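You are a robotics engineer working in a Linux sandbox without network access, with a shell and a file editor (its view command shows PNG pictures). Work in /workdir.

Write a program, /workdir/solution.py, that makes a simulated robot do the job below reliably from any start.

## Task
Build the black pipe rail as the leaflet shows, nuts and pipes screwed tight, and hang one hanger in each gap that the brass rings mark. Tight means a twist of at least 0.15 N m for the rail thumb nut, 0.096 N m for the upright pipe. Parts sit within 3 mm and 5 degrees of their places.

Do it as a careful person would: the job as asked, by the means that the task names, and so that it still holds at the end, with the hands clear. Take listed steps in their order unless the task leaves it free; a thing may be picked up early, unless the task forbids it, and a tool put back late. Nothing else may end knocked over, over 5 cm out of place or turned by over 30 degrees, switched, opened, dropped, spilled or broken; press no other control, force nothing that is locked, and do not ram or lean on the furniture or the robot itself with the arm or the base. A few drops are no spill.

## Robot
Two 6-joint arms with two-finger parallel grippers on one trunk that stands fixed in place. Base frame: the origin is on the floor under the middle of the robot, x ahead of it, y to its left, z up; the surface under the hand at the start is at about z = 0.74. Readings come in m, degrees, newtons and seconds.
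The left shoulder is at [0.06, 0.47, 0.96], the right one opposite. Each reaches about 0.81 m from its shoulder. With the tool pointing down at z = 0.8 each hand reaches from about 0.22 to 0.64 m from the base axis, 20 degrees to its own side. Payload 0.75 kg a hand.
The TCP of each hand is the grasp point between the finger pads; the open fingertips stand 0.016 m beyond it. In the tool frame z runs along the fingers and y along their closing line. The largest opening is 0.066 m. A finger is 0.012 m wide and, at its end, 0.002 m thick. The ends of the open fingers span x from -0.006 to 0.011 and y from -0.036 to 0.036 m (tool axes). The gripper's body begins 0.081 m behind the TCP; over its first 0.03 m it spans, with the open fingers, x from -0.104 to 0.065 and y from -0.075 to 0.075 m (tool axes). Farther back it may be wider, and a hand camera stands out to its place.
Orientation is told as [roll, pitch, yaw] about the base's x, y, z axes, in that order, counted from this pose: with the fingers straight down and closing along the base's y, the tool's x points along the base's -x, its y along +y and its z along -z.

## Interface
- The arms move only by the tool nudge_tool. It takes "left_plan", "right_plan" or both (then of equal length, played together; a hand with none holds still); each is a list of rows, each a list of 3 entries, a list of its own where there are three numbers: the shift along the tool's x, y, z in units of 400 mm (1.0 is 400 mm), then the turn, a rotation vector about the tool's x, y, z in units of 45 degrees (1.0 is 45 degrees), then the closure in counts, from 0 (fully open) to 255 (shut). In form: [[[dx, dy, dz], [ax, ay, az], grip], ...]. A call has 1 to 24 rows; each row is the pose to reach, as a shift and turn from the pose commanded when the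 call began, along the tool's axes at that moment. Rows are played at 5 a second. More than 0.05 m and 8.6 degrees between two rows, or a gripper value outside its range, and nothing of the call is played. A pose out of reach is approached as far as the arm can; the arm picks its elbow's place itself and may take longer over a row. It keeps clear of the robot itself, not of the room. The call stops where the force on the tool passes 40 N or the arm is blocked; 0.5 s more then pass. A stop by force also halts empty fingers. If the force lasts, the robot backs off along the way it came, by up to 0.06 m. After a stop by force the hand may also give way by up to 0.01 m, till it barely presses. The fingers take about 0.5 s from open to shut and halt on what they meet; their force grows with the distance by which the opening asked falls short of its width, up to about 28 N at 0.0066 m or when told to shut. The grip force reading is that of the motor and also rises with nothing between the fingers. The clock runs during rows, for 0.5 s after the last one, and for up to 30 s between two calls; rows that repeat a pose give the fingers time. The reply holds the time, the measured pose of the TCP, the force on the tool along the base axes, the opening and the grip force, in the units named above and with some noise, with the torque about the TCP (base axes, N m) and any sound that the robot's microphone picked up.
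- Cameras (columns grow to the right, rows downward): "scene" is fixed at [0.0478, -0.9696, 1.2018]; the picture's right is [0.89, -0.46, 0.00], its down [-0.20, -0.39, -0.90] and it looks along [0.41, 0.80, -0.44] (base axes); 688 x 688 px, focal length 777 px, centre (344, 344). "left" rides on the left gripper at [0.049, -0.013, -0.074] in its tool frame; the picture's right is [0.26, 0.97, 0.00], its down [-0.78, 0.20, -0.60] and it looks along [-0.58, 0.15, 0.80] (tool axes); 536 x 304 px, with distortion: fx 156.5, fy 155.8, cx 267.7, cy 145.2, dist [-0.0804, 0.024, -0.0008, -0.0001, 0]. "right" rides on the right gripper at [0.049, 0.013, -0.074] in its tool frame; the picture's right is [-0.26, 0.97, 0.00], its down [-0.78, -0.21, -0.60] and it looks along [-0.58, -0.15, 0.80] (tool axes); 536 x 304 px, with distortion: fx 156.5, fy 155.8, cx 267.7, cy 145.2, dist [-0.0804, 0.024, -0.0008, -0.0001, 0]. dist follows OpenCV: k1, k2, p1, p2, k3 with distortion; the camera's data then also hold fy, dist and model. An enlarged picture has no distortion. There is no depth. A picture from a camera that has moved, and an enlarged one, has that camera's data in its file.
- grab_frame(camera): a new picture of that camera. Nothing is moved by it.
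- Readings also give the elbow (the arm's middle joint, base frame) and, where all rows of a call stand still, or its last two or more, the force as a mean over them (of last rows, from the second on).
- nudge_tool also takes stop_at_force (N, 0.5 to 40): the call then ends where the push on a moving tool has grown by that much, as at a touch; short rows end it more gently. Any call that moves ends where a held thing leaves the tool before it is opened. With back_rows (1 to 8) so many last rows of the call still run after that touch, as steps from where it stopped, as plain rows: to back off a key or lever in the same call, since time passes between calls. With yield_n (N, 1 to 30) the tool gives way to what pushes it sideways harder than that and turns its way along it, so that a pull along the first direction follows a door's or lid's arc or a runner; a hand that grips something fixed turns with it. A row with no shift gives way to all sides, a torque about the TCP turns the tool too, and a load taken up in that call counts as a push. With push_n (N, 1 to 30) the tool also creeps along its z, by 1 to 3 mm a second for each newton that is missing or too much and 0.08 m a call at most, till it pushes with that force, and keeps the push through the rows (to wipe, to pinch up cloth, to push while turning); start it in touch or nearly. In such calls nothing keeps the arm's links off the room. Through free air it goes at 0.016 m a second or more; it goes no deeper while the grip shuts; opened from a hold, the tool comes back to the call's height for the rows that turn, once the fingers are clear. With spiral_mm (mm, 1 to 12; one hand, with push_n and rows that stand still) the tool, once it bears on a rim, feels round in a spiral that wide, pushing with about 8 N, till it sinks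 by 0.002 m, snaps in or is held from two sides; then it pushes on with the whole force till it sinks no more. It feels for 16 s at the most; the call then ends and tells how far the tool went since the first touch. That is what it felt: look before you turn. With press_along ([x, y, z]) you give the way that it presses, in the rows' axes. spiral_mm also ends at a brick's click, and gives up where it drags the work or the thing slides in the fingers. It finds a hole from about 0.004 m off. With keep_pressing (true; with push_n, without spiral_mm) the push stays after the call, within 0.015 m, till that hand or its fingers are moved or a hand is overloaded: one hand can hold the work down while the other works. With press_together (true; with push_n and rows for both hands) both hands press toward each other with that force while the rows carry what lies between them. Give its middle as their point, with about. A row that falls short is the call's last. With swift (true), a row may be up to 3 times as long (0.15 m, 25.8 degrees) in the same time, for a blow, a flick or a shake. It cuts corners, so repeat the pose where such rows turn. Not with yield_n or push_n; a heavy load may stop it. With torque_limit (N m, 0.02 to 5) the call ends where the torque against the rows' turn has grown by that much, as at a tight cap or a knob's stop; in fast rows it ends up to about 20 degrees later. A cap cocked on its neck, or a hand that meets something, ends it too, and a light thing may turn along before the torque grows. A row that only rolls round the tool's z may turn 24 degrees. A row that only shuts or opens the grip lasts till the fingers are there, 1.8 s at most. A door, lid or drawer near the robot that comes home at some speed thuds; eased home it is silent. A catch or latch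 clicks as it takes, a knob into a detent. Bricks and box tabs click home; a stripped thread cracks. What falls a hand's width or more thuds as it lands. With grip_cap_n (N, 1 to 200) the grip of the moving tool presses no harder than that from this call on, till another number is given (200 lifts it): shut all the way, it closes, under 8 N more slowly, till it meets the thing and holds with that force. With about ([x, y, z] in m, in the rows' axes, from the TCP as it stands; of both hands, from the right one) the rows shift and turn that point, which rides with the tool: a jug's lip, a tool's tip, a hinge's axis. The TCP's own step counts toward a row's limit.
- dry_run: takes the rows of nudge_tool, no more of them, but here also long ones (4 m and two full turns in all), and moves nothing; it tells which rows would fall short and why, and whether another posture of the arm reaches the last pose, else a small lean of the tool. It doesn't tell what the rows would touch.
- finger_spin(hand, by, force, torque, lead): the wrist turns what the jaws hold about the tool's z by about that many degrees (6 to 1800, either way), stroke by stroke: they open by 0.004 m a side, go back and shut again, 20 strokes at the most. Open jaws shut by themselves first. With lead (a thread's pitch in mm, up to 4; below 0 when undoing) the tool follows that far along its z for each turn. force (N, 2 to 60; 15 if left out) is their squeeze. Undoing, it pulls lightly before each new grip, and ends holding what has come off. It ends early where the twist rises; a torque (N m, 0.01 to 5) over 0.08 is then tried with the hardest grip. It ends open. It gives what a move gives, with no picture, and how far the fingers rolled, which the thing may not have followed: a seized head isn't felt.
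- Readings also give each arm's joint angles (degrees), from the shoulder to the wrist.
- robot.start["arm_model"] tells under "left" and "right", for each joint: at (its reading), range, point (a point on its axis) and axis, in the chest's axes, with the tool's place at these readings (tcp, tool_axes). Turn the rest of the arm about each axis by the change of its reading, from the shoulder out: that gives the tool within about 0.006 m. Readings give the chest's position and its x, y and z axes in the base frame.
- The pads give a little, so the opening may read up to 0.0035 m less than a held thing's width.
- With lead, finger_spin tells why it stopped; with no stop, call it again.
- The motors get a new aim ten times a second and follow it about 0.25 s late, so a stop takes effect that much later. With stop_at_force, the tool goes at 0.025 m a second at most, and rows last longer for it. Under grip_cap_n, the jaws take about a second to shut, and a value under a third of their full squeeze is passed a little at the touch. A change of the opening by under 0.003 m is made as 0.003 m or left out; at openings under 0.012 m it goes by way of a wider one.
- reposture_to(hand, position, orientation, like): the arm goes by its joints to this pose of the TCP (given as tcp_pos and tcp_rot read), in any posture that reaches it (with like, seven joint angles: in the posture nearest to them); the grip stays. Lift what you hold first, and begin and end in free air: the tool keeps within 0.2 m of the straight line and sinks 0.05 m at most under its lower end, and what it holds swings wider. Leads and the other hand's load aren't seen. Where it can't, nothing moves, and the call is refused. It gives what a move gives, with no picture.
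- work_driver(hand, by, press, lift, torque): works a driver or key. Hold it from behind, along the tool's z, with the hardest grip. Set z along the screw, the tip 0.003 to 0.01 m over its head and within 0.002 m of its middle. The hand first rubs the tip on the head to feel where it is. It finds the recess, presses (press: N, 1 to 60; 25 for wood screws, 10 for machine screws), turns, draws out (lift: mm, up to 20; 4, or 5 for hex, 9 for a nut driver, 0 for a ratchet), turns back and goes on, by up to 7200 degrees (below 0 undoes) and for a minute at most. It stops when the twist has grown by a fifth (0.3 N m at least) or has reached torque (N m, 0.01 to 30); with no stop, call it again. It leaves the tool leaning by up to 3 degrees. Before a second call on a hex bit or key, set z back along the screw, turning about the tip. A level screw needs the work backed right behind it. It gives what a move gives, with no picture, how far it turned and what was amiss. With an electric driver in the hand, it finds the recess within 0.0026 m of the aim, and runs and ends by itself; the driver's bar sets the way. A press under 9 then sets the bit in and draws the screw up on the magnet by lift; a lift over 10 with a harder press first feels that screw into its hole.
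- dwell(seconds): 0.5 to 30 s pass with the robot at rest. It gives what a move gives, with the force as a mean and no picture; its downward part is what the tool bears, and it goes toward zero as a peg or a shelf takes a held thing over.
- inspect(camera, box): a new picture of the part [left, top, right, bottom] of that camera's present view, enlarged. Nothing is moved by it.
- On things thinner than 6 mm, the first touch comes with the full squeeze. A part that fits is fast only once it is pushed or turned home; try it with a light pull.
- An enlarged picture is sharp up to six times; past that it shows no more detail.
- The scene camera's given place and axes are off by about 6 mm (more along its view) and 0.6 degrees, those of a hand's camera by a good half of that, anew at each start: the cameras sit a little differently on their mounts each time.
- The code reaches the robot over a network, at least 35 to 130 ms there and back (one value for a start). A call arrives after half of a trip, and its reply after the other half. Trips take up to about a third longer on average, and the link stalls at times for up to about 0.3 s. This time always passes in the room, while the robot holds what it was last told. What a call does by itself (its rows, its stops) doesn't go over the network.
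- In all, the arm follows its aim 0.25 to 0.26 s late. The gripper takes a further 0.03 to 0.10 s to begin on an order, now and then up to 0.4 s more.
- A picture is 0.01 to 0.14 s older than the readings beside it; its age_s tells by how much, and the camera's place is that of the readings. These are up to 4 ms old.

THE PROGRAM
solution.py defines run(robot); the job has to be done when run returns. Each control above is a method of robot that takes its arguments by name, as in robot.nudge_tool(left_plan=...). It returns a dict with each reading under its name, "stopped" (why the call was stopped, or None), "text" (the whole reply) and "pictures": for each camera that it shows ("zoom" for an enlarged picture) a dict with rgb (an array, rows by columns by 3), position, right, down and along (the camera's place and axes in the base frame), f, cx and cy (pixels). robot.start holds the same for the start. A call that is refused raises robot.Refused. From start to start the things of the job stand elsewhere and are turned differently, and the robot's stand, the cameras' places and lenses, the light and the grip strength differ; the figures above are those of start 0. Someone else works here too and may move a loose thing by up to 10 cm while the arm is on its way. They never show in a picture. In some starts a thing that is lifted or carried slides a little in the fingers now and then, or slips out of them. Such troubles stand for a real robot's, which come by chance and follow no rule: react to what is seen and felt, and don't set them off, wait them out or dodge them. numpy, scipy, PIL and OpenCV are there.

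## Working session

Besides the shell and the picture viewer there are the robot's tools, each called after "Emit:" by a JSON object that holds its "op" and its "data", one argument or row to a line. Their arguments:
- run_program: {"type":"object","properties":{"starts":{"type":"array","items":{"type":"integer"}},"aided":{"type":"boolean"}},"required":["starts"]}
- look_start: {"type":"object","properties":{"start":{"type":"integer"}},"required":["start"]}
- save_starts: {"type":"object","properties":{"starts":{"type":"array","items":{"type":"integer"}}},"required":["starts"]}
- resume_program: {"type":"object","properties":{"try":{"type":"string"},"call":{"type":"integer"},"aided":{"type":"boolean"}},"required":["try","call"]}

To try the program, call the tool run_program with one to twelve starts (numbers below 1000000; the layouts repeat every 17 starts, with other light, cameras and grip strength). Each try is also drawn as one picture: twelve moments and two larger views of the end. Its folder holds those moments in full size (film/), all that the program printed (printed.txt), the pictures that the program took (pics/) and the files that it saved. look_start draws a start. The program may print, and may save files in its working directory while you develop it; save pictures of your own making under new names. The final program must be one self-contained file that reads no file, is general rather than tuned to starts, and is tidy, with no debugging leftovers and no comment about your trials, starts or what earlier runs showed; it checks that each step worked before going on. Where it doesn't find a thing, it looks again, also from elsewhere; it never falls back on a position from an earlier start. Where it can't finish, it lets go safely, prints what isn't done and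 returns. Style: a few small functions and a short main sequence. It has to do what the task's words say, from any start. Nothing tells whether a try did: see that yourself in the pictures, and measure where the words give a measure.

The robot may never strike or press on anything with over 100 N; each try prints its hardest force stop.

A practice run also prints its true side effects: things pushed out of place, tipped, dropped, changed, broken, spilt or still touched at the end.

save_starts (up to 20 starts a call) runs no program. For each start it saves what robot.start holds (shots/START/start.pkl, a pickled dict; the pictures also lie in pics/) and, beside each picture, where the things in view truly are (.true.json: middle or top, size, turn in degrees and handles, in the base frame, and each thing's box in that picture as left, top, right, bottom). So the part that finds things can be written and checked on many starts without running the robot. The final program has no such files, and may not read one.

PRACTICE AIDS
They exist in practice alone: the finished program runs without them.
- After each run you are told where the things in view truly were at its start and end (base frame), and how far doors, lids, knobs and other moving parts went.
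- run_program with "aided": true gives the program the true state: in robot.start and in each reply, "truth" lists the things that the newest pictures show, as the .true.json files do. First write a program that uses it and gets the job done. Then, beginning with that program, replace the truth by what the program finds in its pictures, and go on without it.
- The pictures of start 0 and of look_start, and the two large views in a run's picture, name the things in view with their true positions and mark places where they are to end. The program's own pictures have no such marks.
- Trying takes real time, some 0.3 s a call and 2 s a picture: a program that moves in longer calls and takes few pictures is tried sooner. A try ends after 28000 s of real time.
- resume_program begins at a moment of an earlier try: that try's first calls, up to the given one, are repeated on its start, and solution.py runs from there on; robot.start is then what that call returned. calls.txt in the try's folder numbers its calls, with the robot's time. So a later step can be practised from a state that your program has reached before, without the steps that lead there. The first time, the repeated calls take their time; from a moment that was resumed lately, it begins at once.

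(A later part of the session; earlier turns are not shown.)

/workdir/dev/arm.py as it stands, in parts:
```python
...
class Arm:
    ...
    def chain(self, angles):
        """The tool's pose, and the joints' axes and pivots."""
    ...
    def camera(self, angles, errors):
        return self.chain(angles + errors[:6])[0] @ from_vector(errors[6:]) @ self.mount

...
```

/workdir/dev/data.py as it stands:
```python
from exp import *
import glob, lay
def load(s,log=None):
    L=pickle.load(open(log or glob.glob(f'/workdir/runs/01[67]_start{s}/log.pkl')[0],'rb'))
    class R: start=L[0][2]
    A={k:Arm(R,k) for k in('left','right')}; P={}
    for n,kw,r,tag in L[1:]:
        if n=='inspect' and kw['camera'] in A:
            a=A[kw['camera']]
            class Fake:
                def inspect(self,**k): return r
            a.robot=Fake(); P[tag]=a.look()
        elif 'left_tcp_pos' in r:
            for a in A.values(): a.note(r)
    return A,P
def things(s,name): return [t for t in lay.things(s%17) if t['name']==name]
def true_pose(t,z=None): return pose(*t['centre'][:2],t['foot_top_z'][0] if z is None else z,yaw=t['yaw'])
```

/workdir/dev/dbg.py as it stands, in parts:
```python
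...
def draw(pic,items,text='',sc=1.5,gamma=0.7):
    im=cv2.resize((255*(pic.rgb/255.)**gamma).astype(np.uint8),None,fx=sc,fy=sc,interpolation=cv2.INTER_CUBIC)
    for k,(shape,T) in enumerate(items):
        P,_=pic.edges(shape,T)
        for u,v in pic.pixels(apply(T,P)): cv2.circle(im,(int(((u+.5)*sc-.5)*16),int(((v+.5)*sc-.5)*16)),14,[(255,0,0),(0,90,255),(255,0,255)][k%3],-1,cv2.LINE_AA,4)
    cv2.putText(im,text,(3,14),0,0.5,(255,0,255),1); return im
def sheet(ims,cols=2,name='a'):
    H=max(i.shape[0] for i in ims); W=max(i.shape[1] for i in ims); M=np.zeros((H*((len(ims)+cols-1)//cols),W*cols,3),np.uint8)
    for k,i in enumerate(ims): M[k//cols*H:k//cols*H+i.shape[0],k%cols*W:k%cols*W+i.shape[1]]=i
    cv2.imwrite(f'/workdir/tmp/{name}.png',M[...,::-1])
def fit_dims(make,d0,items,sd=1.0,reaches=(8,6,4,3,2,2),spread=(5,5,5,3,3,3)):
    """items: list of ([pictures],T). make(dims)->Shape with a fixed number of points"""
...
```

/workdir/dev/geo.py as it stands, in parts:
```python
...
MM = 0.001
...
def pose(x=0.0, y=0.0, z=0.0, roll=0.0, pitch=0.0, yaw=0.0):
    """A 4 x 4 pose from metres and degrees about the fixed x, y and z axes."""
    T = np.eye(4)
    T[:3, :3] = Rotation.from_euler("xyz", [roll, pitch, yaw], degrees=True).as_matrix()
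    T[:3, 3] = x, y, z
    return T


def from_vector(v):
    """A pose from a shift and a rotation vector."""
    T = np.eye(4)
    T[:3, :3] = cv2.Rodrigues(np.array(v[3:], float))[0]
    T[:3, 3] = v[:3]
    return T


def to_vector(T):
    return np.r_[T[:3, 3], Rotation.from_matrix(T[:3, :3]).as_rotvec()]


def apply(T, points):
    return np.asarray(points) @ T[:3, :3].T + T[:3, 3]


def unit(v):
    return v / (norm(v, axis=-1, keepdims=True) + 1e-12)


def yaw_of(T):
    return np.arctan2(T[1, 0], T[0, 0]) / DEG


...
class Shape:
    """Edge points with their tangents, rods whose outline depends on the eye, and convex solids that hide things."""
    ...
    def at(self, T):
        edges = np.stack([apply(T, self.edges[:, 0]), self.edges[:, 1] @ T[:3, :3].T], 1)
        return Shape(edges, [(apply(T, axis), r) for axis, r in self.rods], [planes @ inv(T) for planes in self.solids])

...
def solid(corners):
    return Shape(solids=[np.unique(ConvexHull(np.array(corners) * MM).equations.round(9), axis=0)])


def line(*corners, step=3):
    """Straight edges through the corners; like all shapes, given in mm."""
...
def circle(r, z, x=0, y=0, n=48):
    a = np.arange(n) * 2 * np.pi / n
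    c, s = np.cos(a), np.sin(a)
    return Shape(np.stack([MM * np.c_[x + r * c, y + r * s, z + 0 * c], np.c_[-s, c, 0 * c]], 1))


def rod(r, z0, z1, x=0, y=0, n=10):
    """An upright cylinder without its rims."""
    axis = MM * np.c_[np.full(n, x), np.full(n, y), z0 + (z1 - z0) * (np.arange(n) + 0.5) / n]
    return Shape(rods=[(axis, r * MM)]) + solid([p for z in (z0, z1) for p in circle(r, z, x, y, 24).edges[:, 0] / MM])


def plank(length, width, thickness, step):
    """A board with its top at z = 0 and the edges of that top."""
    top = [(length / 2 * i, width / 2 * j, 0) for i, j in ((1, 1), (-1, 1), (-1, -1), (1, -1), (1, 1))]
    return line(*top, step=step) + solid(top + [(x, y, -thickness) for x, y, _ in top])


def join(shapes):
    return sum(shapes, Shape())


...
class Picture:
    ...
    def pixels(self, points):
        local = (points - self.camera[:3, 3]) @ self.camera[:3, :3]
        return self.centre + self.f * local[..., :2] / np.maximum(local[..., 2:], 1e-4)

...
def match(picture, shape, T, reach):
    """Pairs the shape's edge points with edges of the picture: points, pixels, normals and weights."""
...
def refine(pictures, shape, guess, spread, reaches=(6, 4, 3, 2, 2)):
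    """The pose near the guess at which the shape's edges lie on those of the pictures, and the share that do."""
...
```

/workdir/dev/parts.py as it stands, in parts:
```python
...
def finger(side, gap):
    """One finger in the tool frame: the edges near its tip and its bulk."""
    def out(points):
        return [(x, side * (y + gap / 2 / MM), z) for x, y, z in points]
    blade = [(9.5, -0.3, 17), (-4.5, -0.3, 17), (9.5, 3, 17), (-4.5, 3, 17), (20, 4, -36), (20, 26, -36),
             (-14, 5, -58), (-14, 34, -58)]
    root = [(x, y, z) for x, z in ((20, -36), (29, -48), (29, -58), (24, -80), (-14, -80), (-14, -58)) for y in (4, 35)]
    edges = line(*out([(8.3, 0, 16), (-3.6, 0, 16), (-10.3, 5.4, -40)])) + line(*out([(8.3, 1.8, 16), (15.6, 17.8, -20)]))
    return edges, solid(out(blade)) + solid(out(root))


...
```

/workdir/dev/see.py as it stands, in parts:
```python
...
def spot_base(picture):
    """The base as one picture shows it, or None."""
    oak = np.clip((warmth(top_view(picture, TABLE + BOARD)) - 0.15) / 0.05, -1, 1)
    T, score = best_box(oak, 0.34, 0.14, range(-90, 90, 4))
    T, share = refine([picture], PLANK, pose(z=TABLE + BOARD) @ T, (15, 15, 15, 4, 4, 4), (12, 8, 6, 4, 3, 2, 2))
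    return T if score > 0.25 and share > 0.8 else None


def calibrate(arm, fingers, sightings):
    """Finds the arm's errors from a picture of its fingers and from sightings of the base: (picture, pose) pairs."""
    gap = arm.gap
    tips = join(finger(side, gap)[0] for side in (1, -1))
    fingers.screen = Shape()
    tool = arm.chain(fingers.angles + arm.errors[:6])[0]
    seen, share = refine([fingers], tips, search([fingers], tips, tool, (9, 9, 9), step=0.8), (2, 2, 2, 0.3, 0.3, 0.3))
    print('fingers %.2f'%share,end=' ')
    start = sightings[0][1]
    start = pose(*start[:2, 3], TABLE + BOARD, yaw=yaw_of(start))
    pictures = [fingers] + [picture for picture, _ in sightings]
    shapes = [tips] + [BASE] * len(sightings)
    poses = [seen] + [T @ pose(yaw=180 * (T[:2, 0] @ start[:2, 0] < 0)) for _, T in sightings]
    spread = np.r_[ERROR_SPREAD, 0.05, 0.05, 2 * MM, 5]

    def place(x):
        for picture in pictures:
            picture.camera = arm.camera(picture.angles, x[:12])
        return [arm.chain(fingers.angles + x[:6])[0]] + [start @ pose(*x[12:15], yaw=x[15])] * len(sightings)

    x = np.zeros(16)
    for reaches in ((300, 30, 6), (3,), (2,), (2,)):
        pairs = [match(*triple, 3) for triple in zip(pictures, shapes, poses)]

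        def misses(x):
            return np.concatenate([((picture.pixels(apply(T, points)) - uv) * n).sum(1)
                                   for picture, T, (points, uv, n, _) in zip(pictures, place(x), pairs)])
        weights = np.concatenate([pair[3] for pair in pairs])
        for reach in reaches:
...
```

View /workdir/tmp/a.png

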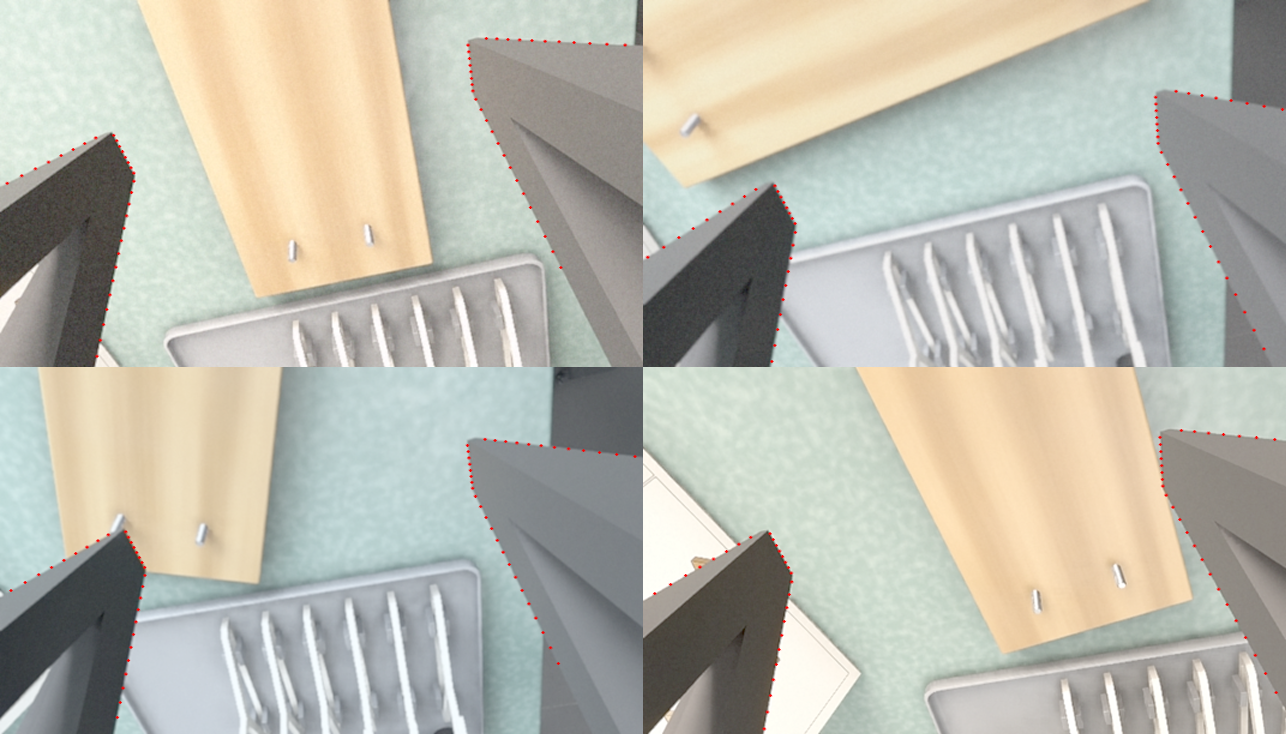

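```bash
cd /workdir/dev; python - <<'E'
s=open('parts.py').read()
s=s.replace("""    blade = [(9.5, -0.3, 17), (-4.5, -0.3, 17), (9.5, 3, 17), (-4.5, 3, 17), (20, 4, -36), (20, 26, -36),
             (-14, 5, -58), (-14, 34, -58)]
    root = [(x, y, z) for x, z in ((20, -36), (29, -48), (29, -58), (24, -80), (-14, -80), (-14, -58)) for y in (4, 35)]
    edges = line(*out([(8.3, 0, 16), (-3.6, 0, 16), (-10.3, 5.4, -40)])) + line(*out([(8.3, 1.8, 16), (15.6, 17.8, -20)]))
""","""    blade = [(9.2, -0.3, 17), (-2.3, -0.3, 17), (9.2, 3, 17), (-2.3, 3, 17), (20, 4, -36), (20, 26, -36),
             (-29, 6, -58), (-29, 34, -58)]
    root = [(x, y, z) for x, z in ((20, -36), (29, -48), (29, -58), (24, -80), (-29, -80), (-29, -58)) for y in (6, 35)]
    edges = line(*out([(8.2, 0, 16), (-1.6, 0, 16), (-14.3, 3.4, -20)]), step=2) + line(*out([(8.2, 2.3, 16), (15.6, 17.5, -20)]))
""")
open('parts.py','w').write(s)
s=open('geo.py').read()
s=s.replace('''    """A board with its top at z = 0 and the edges of that top."""
    top = [(length / 2 * i, width / 2 * j, 0) for i, j in ((1, 1), (-1, 1), (-1, -1), (1, -1), (1, 1))]
    return line(*top, step=step) + solid(top + [(x, y, -thickness) for x, y, _ in top])
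''','''    """A board with its top at z = 0."""
    top, bottom = ([(length / 2 * i, width / 2 * j, z) for i, j in ((1, 1), (-1, 1), (-1, -1), (1, -1), (1, 1))]
                   for z in (0, -thickness))
    return line(*top, step=step) + line(*bottom, step=step) + solid(top + bottom)
''')
open('geo.py','w').write(s)
s=open('see.py').read()
s=s.replace("    print('fingers %.2f'%share,end=' ')\n","")
open('see.py','w').write(s)
E
cat > t6.py <<'E'
from data import *
from see import *
items=[]
for s in range(100,117):
    A,P=load(s); a=A['right']; S=[(P['right',k],spot_base(P['right',k])) for k in range(8)]
    S=[x for x in S if x[1] is not None]
    B,sh=calibrate(a,P['rightf',1],S); t0=true_pose(things(s,'oak base')[0],.761)
    e=a.errors.copy(); e[6:]*=U
    print(s,len(S),'%.2f'%sh,e,(B[:3,3]-t0[:3,3])*1e3,'%.1f'%((yaw_of(B)-yaw_of(t0)+90)%180-90))
    pickle.dump((a.errors,B),open(f'/workdir/tmp/cal{s}.pkl','wb'))
    for p,_ in S: p.screen=join(finger(side, a.gap)[1] for side in (1, -1)).at(a.chain(p.angles+a.errors[:6])[0])
    if s%2==0: items.append(([p for p,_ in S],B))
def seg(a,b,n):
    a,b=np.array([a,b],float); return Shape([(MM*(a+(b-a)*(k+.5)/n),unit(b-a)) for k in range(n)])
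def make(d):
    S=Shape(); C=[]
    for L,W,z in ((d[0],d[1],0),(d[2],d[3],d[4])):
        c=[(L/2*i,W/2*j,z) for i,j in ((1,1),(-1,1),(-1,-1),(1,-1),(1,1))]; C+=c
        S=S+join(seg(a,b,n) for a,b,n in zip(c,c[1:],(40,16,40,16)))
    return S+solid(C)+join(rod(d[5],0,20,x*d[7],y*d[8],n=8)+circle(2,d[6],x*d[7],y*d[8],n=12) for x in(1,-1) for y in (1,-1))
S,T=fit_dims(make,[339.4,139.4,339.4,139.4,-20,3,22.2,125,28],items,sd=1.,reaches=(3,2,2,1.5),spread=(2,2,2,.01,.01,1))
print(np.array([t[2,3] for t in T])*1e3)
sheet([draw(items[k][0][j],[(S,T[k])],sc=1.3,gamma=1) for k,j in ((0,3),(1,4),(4,7),(8,6))],2)
E
rm -f ../tmp/a.png; time python t6.py
```

```text
100 8 0.77 [ 0.11  0.2  -0.35 -1.41  2.84 -0.65 -1.36  2.82 -6.4  -0.13 -0.09  0.19] [-5.69 -3.41  0.88] -0.5
101 7 0.68 [ 0.73  0.17  0.14 -3.23  0.15  0.62 -2.59 -3.13  2.56  0.34  0.1   0.08] [ 2.94 -2.9   1.02] 0.5
102 8 0.83 [-0.32  0.05 -0.    0.01  0.4  -1.2   0.33 -0.47 -1.86  0.16  0.28  0.05] [-0.76 -1.1   0.06] -0.4
103 8 0.70 [ 0.01  0.1  -0.18 -0.13 -1.25  0.23  4.15 -1.    4.37 -0.08 -0.25 -0.13] [ 5.37 -0.7   1.12] 0.7
104 7 0.76 [-0.02 -0.15  0.54  0.8  -0.85  0.06  1.41  0.61 -2.94  0.34 -0.01  0.22] [-1.45  3.21 -0.86] 0.4
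105 8 0.75 [ 0.77  0.01 -0.01  0.29 -0.29  3.11 -1.66  0.98 -1.29  0.06  0.1   0.22] [-4.25  6.01  0.33] 0.4
106 7 0.80 [-0.14  0.01  0.47 -0.27  1.01 -0.61  0.02 -0.8   4.82  0.38  0.11 -0.12] [-4.16 -2.18 -0.77] 0.1
107 7 0.72 [-0.1  -0.11  0.04  1.44  1.46  0.81  1.26 -3.15 -4.55  0.05  0.14 -0.03] [-7.86  3.73 -0.3 ] 0.0
108 6 0.73 [-0.94 -0.19  0.01  0.93 -0.56 -2.74  4.5   3.39 -6.39 -0.13  0.47  0.52] [ 5.78 -4.13  0.95] -0.8
109 6 0.74 [ 0.74  0.33 -0.47 -1.02  1.1   1.78 -0.45  1.39  4.66 -0.08  0.31  0.06] [-4.98  3.35  0.45] 0.2
110 8 0.67 [-0.16 -0.15  0.54  1.56  0.69  0.31 -2.84 -1.07  0.93 -0.24  0.02 -0.06] [-7.56  2.33  0.34] 0.2
111 7 0.81 [-0.21  0.19 -0.32 -0.81 -1.3  -1.36  1.86  3.85  3.34 -0.11 -0.02  0.15] [10.9  -5.47  0.36] -0.3
112 7 0.83 [-0.56  0.15 -0.28  0.07 -2.03 -2.49 -3.83 -2.99  6.74  0.17  0.16 -0.1 ] [11.44 -2.88  0.48] -0.7
113 8 0.80 [-0.82  0.47 -0.9   1.69  1.21 -1.81  3.5   4.92 -4.21 -0.19  0.1   0.17] [ 2.22 -0.57  0.56] -0.3
114 8 0.74 [ 0.75  0.44 -0.62 -2.87 -0.3   0.97  2.09 -2.61 -9.22  0.21 -0.01  0.03] [ 3.35 -1.82  1.08] 0.3
115 7 0.80 [ 1.63  0.44 -0.48 -4.3   0.02  3.19 -0.23 -2.29  5.41 -0.11 -0.19  0.38] [-0.19 -0.3   0.35] -0.1
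116 5 0.80 [-1.34 -0.17 -0.06  4.78  0.44 -2.48 -1.01  2.44 -3.69  0.02  0.14  0.34] [-0.98  3.04  0.32] -0.0
dims [339.62 139.43 339.4  138.25 -19.43   3.25  22.69 125.1   28.05] +- [0.26 0.11 1.   0.4  0.56 0.06 0.29 0.11 0.07] med 0.28
[761.77 760.9  759.94 760.08 761.92 761.26 761.34 762.01 761.17]Traceback (most recent call last):
  File "/workdir/dev/t6.py", line 23, in <module>
    sheet([draw(items[k][0][j],[(S,T[k])],sc=1.3,gamma=1) for k,j in ((0,3),(1,4),(4,7),(8,6))],2)
                ~~~~~~~~~~~^^^
IndexError: list index out of range

real	1m32.115s
user	1m51.663s
sys	0m0.746s
```

View /workdir/tmp/a.png

```text
The path /workdir/tmp/a.png does not exist. Please provide a valid path.
```

```bash
cd /workdir/dev; cat > t7.py <<'E'
from data import *
from see import *
import sys
s=int(sys.argv[1]); ims=[]
A,P=load(s); a=A['right']; S=[(P['right',k],spot_base(P['right',k])) for k in range(8)]
S=[x for x in S if x[1] is not None]; C0=[inv(p.camera)@T for p,T in S]
B,sh=calibrate(a,P['rightf',1],S)
for (p,_),c in zip(S,C0):
    T=p.camera@c; T=T@pose(yaw=180*(T[:2,0]@B[:2,0]<0)); print(to_vector(inv(B)@T)*U)
    uv=p.pixels(apply(B,PLANK.edges[:,0])); x0,y0=np.maximum(uv.min(0)-10,0).astype(int); 
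    im=draw(p,[(BASE,B)],sc=2,gamma=1); x0=min(x0*2,im.shape[1]-640); y0=min(y0*2,im.shape[0]-400); ims.append(im[y0:y0+400,x0:x0+640])
sheet(ims,2)
E
rm -f ../tmp/a.png; python t7.py 101
```

```text
[ 1.13  0.57 -0.73 -1.3  -0.56 -0.14]
[-0.84  0.38 -1.47 -0.72 -0.98 -0.11]
[-1.97  0.35 -0.44 -0.82 -0.56 -0.1 ]
[-0.13  1.39 -7.58 -2.68 -1.19 -0.59]
[-0.7  -2.01 -0.62 -0.63 -0.61  0.16]
[-1.2   0.53 -2.83 -0.03 -0.62  0.01]
[-0.61  0.12 -0.61 -1.38 -0.47  0.05]
```

View /workdir/tmp/a.png

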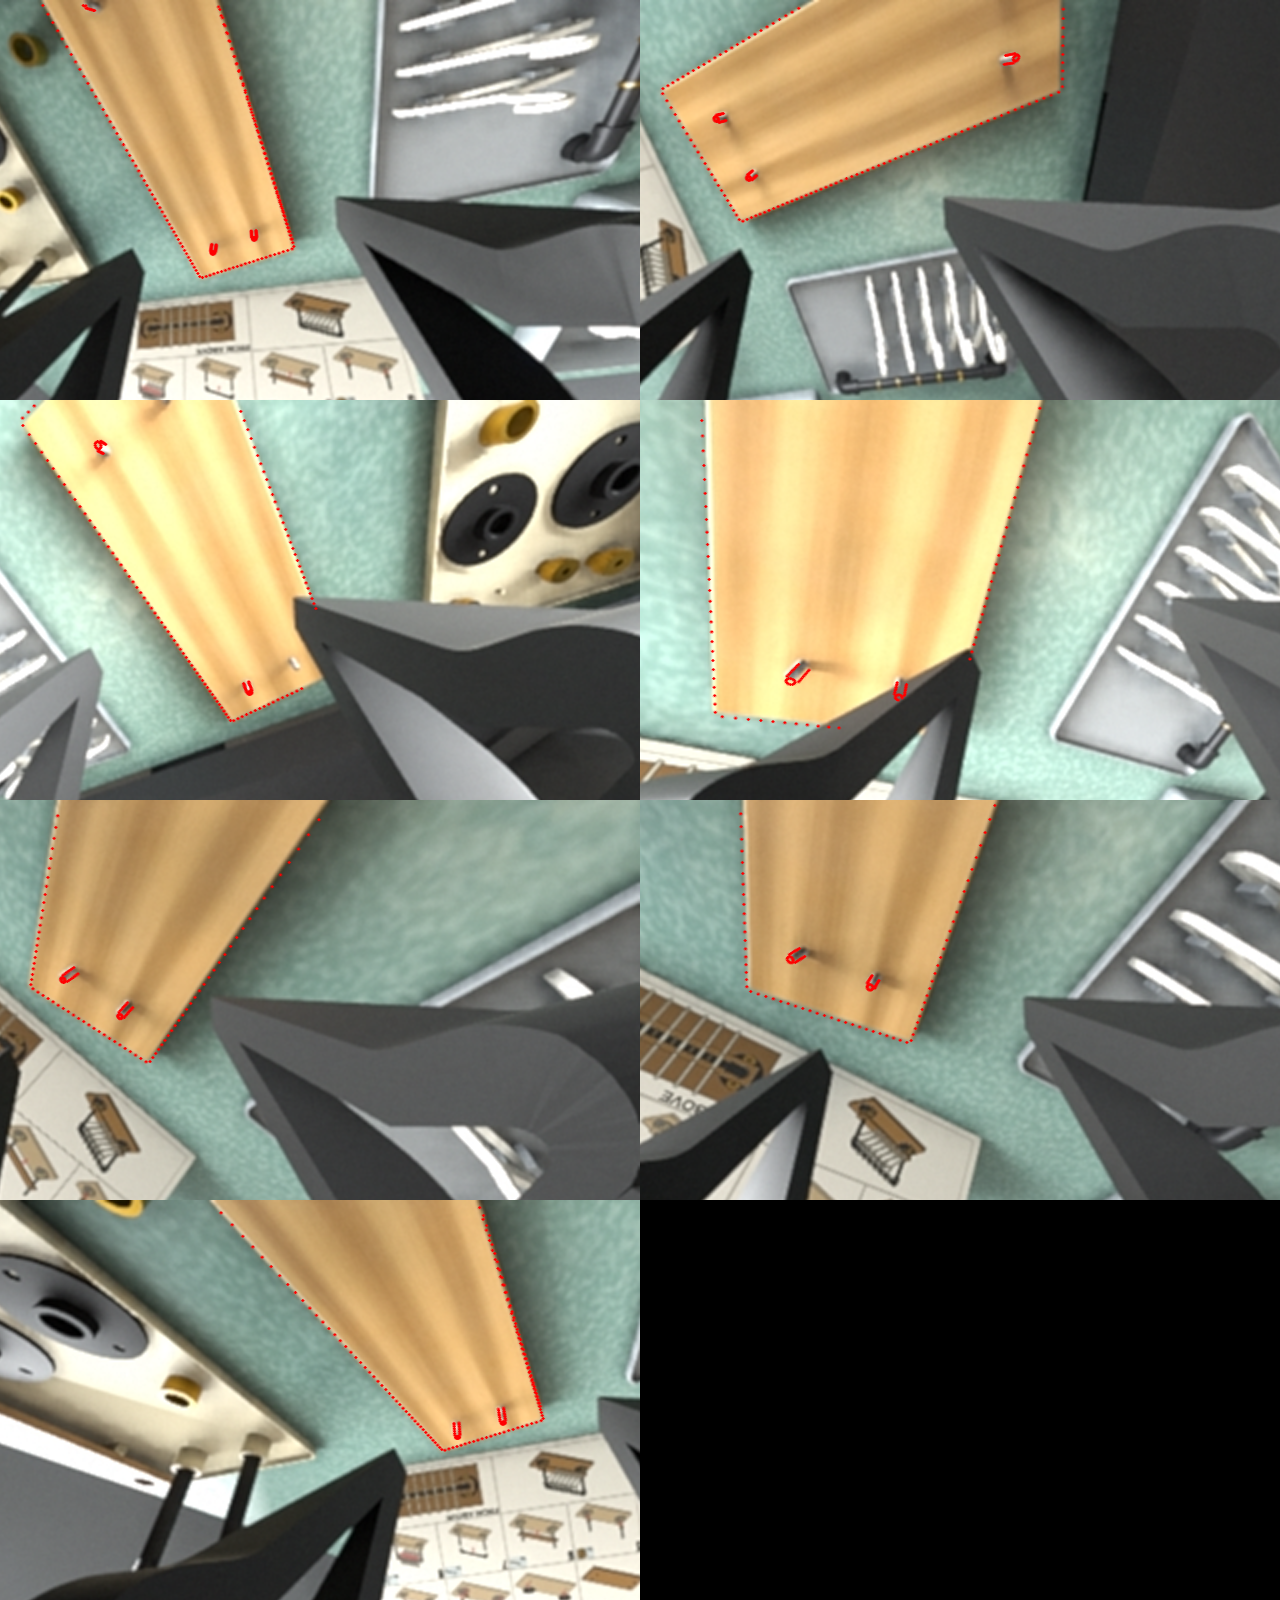

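```bash
cd /workdir/dev; cat > t8.py <<'E'
from data import *
import see
from see import *
import sys
s=int(sys.argv[1]); ims=[]
old=see.adjust
def adj(misses,w,x,sp,reach):
    x,c=old(misses,w,x,sp,reach); r=misses(x); e=x.copy(); e[6:12]*=U; e[12:15]*=1e3
    print(reach,np.percentile(abs(r[w>.5]),[50,75,90]),e); return x,c
see.adjust=adj
A,P=load(s); a=A['right']; S=[(P['right',k],spot_base(P['right',k])) for k in range(8)]
S=[x for x in S if x[1] is not None]; C0=[inv(p.camera)@T for p,T in S]
B,sh=calibrate(a,P['rightf',1],S)
E
python t8.py 101; python t8.py 107;python t8.py 102
```

```text
300 [0.43 0.9  1.58] [  0.77   0.44  -0.67  -2.91   0.45   1.22  -2.59  -3.12   2.32   0.31   0.16   0.11  11.49 -19.57   1.48  -0.78]
30 [0.42 0.89 1.58] [  0.77   0.43  -0.65  -2.92   0.45   1.21  -2.59  -3.12   2.33   0.31   0.16   0.1   11.48 -19.64   1.51  -0.75]
6 [0.36 0.88 1.58] [  0.77   0.19  -0.26  -3.07   0.36   0.97  -2.59  -3.13   2.44   0.32   0.16   0.08  11.12 -21.55   1.89  -0.4 ]
3 [0.33 0.87 1.52] [  0.75   0.15  -0.03  -3.17   0.27   0.75  -2.59  -3.13   2.52   0.33   0.15   0.08  11.08 -23.04   1.5   -0.19]
2 [0.31 0.91 1.6 ] [  0.73   0.18   0.13  -3.23   0.16   0.63  -2.59  -3.12   2.56   0.34   0.11   0.08  11.14 -23.77   0.98  -0.06]
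2 [0.31 0.87 1.59] [  0.73   0.17   0.14  -3.23   0.15   0.62  -2.59  -3.13   2.56   0.34   0.1    0.08  11.23 -23.76   1.02  -0.05]
300 [0.46 0.84 1.46] [  0.16   1.04  -0.8    1.54   1.99   0.98   1.27  -3.14  -4.68   0.06   0.22  -0.02 -20.47  -8.05  -5.65  -0.8 ]
30 [0.45 0.84 1.43] [  0.11   0.93  -0.73   1.51   1.97   0.93   1.27  -3.14  -4.67   0.07   0.19  -0.02 -19.72  -8.4   -4.98  -0.76]
6 [0.4  0.84 1.53] [ -0.05   0.55  -0.51   1.41   1.87   0.8    1.26  -3.14  -4.61   0.1    0.13  -0.02 -17.15  -9.03  -2.82  -0.67]
3 [0.34 0.87 1.61] [ -0.11   0.19  -0.25   1.4    1.7    0.78   1.26  -3.15  -4.57   0.08   0.11  -0.03 -16.04  -8.62  -1.12  -0.66]
2 [0.31 0.87 1.7 ] [ -0.11  -0.02  -0.03   1.44   1.51   0.79   1.26  -3.15  -4.55   0.06   0.12  -0.03 -15.91  -7.88  -0.6   -0.71]
2 [0.3  0.88 1.72] [ -0.1   -0.11   0.04   1.44   1.46   0.81   1.26  -3.15  -4.55   0.05   0.14  -0.03 -15.86  -7.59  -0.3   -0.75]
300 [0.24 0.46 0.94] [-0.32  0.06  0.04  0.03  0.35 -1.2   0.33 -0.48 -1.83  0.15  0.29  0.04 -5.51  2.29  0.24  1.03]
30 [0.23 0.46 0.94] [-0.32  0.05  0.03  0.02  0.36 -1.2   0.33 -0.48 -1.83  0.15  0.29  0.04 -5.54  2.25  0.28  1.04]
6 [0.19 0.44 0.97] [-0.32  0.04  0.    0.01  0.39 -1.22  0.33 -0.47 -1.84  0.17  0.28  0.05 -5.66  2.05  0.29  1.07]
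3 [0.2  0.45 0.99] [-0.32  0.04  0.01  0.01  0.39 -1.21  0.33 -0.47 -1.87  0.16  0.28  0.05 -5.75  2.1   0.13  1.07]
2 [0.19 0.45 0.98] [-0.32  0.05  0.    0.01  0.39 -1.2   0.33 -0.47 -1.86  0.16  0.28  0.05 -5.74  2.07  0.07  1.05]
2 [0.19 0.45 0.97] [-0.32  0.05 -0.    0.01  0.4  -1.2   0.33 -0.47 -1.86  0.16  0.28  0.05 -5.75  2.05  0.06  1.06]
```

```bash
cd /workdir/dev; python - <<'E'
s=open('see.py').read()
s=s.replace("0.05, 0.05, 2 * MM, 5]","0.05, 0.05, 10 * MM, 2, 2, 5]").replace("pose(*x[12:15], yaw=x[15])","pose(*x[12:])").replace("x = np.zeros(16)","x = np.zeros(18)")
open('see.py','w').write(s)
E
cat > t9.py <<'E'
from data import *
from see import *
import sys
for s in map(int,sys.argv[1:]):
    A,P=load(s); a=A['right']; S=[(P['right',k],spot_base(P['right',k])) for k in range(8)]
    S=[x for x in S if x[1] is not None]
    B,sh=calibrate(a,P['rightf',1],S); t0=true_pose(things(s,'oak base')[0],.761)
    e=a.errors.copy(); e[6:]*=U
    print(s,len(S),'%.2f'%sh,e[:6],e[9:],(B[:3,3]-t0[:3,3])*1e3,'%.1f'%((yaw_of(B)-yaw_of(t0)+90)%180-90),B[:2,2]/DEG,a.robot and a.reply['chest position'],np.array(a.reply['chest axes'])[2])
E
(python t9.py $(seq 100 108) > ../tmp/o1 &  python t9.py $(seq 109 116) > ../tmp/o2; wait); cat ../tmp/o1 ../tmp/o2
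```

```text
100 8 0.77 [ 0.12  0.02 -0.38 -1.38  2.88 -0.58] [-0.14 -0.1   0.19] [-5.46 -2.79  2.55] -0.5 [-0.05 -0.18] [-0.0002, -0.0002, 0.9602] [0. 0. 1.]
101 7 0.72 [ 0.69 -0.81 -0.11 -3.17  0.49  0.46] [0.36 0.09 0.08] [ 4.33 -0.9   8.72] 0.5 [-0.98 -0.16] [-0.0001, 0.0001, 0.9602] [0. 0. 1.]
102 8 0.83 [-0.32  0.17 -0.    0.    0.39 -1.22] [0.16 0.28 0.05] [-0.96 -1.37 -0.81] -0.4 [0.13 0.12] [-0.0002, 0.0, 0.9598] [0. 0. 1.]
103 8 0.70 [-0.01 -0.36 -0.2  -0.12 -1.14  0.16] [-0.07 -0.27 -0.13] [ 6.07 -0.06  5.55] 0.8 [-0.34 -0.06] [-0.0001, -0.0001, 0.9601] [0. 0. 1.]
104 7 0.75 [-0.01  0.42  0.45  0.94 -0.9   0.23] [ 0.29 -0.03  0.2 ] [-2.86  2.87 -5.62] 0.4 [0.72 0.05] [0.0001, -0.0, 0.9599] [0. 0. 1.]
105 8 0.75 [ 0.77 -0.25  0.01  0.26 -0.24  3.09] [0.07 0.1  0.23] [-3.88  6.14  2.48] 0.4 [-0.32 -0.12] [0.0001, -0.0, 0.96] [0. 0. 1.]
106 7 0.81 [-0.11  0.05  0.25 -0.17  1.09 -0.54] [ 0.34  0.08 -0.13] [-4.03 -0.99  0.12] 0.1 [ 0.33 -0.38] [-0.0001, -0.0, 0.9603] [0. 0. 1.]
107 7 0.74 [-0.1  -0.1  -0.15  1.44  1.53  0.75] [ 0.05  0.1  -0.03] [-7.45  3.98  0.43] 0.1 [-0.38 -1.01] [-0.0, 0.0001, 0.96] [0. 0. 1.]
108 6 0.74 [-0.95 -0.66 -0.    0.81 -0.45 -2.83] [-0.1   0.47  0.53] [ 7.22 -4.06  5.28] -0.7 [-0.6  -0.04] [0.0, 0.0001, 0.9599] [0. 0. 1.]
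109 6 0.75 [ 0.73  0.05 -0.53 -1.03  1.2   1.78] [-0.08  0.31  0.06] [-4.31  3.66  3.53] 0.2 [-0.16 -0.22] [-0.0001, -0.0001, 0.9602] [0. 0. 1.]
110 8 0.69 [-0.15 -0.1   0.43  1.62  0.74  0.35] [-0.26  0.01 -0.07] [-7.54  2.82  0.37] 0.2 [ 0.18 -0.44] [0.0001, 0.0, 0.9601] [0. 0. 1.]
111 7 0.81 [-0.19 -0.18 -0.44 -0.76 -1.17 -1.27] [-0.14 -0.03  0.14] [11.2  -4.29  4.2 ] -0.4 [-0.24 -0.45] [0.0001, 0.0, 0.9601] [0. 0. 1.]
112 7 0.83 [-0.59 -0.26 -0.15  0.   -2.06 -2.63] [ 0.19  0.15 -0.09] [12.33 -2.87  2.88] -0.6 [-0.42  0.14] [-0.0, 0.0001, 0.9599] [0. 0. 1.]
113 8 0.80 [-0.82  0.46 -0.86  1.65  1.23 -1.85] [-0.17  0.11  0.18] [ 2.16 -0.9   0.43] -0.3 [0.02 0.21] [-0.0002, 0.0001, 0.9602] [0. 0. 1.]
114 8 0.74 [ 0.72 -0.22 -0.66 -2.85 -0.13  0.87] [ 0.22 -0.03  0.03] [ 4.2  -0.96  6.57] 0.4 [-0.46 -0.22] [-0.0002, -0.0, 0.9599] [0. 0. 1.]
115 7 0.80 [ 1.63  0.38 -0.51 -4.28  0.05  3.22] [-0.11 -0.2   0.38] [-0.1  -0.03  1.1 ] -0.1 [ 0.05 -0.1 ] [0.0, 0.0001, 0.9598] [0. 0. 1.]
116 5 0.80 [-1.33 -0.54 -0.05  4.67  0.46 -2.51] [0.03 0.14 0.34] [0.23 3.24 3.8 ] 0.0 [-0.51 -0.09] [-0.0, -0.0001, 0.9601] [0. 0. 1.]
```

```bash
cd /workdir/dev; cat > t10.py <<'E'
from data import *
from see import *
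import sys
from scipy.optimize import least_squares
for s in map(int,sys.argv[1:]):
    A,P=load(s); a=A['right']; S=[(P['right',k],spot_base(P['right',k])) for k in range(8)]
    S=[x for x in S if x[1] is not None]; Z=[inv(p.camera)@T for p,T in S]
    B,sh=calibrate(a,P['rightf',1],S); D=[]
    for (p,_),z in zip(S,Z):
        p.screen=join(finger(side, a.gap+.002)[1] for side in (1, -1)).at(a.chain(p.angles+a.errors[:6])[0])
        T=p.camera@z; T=T@pose(yaw=180*(T[:2,0]@B[:2,0]<0))
        T,sh=refine([p],BASE,T,(9,9,9,3,3,3),(3,2,2)); D.append((p,inv(p.camera)@T,match(p,BASE,T,2)))
    pickle.dump((a.errors,B,[(p.angles,p.f,p.centre,z,m) for p,z,m in D]),open(f'/workdir/tmp/S{s}.pkl','wb'))
    def res(x,k):
        out=[]
        for j,(p,z,(pts,uv,n,w)) in enumerate(D):
            L=apply(z@from_vector(x[4+6*j:10+6*j]/U),pts); q=L[:,:2]/L[:,2:]; q=q*(1+k*x[0]/100+k*x[1]/100*(q**2).sum(1,keepdims=True))
            out.append(((p.centre+k*x[2:4]+p.f*q-uv)*n).sum(1)[w>.5])
        return np.concatenate(out)
    for k in (0,1):
        f=least_squares(lambda x:np.r_[res(x,k),x[:4]*.1],np.zeros(4+6*len(D)),loss='cauchy',f_scale=.4)
        print(s,k,np.percentile(abs(f.fun),[50,75,90]),f.x[:4])
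E
(python t10.py $(seq 100 108) > ../tmp/o1 &  python t10.py $(seq 109 116) > ../tmp/o2; wait); cat ../tmp/o1 ../tmp/o2
```

```text
100 0 [0.15 0.38 0.86] [0. 0. 0. 0.]
100 1 [0.15 0.35 0.82] [-2.35 -0.32  0.15 -2.58]
101 0 [0.16 0.4  1.1 ] [0. 0. 0. 0.]
101 1 [0.14 0.34 1.2 ] [ 1.48  0.8   2.73 -0.52]
102 0 [0.15 0.37 0.83] [0. 0. 0. 0.]
102 1 [0.14 0.33 0.83] [-1.95 -0.23 -0.57 -3.27]
103 0 [0.14 0.35 1.14] [0. 0. 0. 0.]
103 1 [0.13 0.36 1.12] [ 0.29 -0.28  0.72  0.94]
104 0 [0.12 0.31 0.82] [0. 0. 0. 0.]
104 1 [0.12 0.3  0.76] [-2.59  0.   -0.01 -3.23]
105 0 [0.19 0.44 0.92] [0. 0. 0. 0.]
105 1 [0.19 0.43 0.89] [-2.18  0.14  0.06 -3.2 ]
106 0 [0.14 0.34 0.87] [0. 0. 0. 0.]
106 1 [0.14 0.35 0.82] [-1.8  -0.1   0.   -2.13]
107 0 [0.11 0.31 1.14] [0. 0. 0. 0.]
107 1 [0.11 0.3  1.07] [-6.09  0.02 -1.7  -9.58]
108 0 [0.16 0.38 1.2 ] [0. 0. 0. 0.]
108 1 [0.16 0.36 1.14] [-1.74 -0.31  0.24 -1.63]
109 0 [0.16 0.4  1.01] [0. 0. 0. 0.]
109 1 [0.15 0.37 1.02] [-1.88  0.04 -0.4   0.46]
110 0 [0.17 0.45 1.32] [0. 0. 0. 0.]
110 1 [0.16 0.35 1.26] [-7.25  0.02 -1.08 -7.96]
111 0 [0.14 0.35 1.01] [0. 0. 0. 0.]
111 1 [0.14 0.38 0.86] [-11.13  -0.32   1.05 -11.16]
112 0 [0.11 0.31 0.84] [0. 0. 0. 0.]
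112 1 [0.11 0.31 0.84] [0.28 0.14 0.59 0.67]
113 0 [0.11 0.3  0.81] [0. 0. 0. 0.]
113 1 [0.11 0.3  0.79] [-0.86 -0.02  0.03 -1.16]
114 0 [0.13 0.38 1.08] [0. 0. 0. 0.]
114 1 [0.13 0.38 1.11] [ 1.08 -0.9   1.09  2.67]
115 0 [0.13 0.35 0.94] [0. 0. 0. 0.]
115 1 [0.12 0.31 0.93] [-1.98  0.09 -0.85 -2.79]
116 0 [0.21 0.43 0.97] [0. 0. 0. 0.]
116 1 [0.2  0.41 0.93] [-3.18  0.25 -0.88 -1.88]
```

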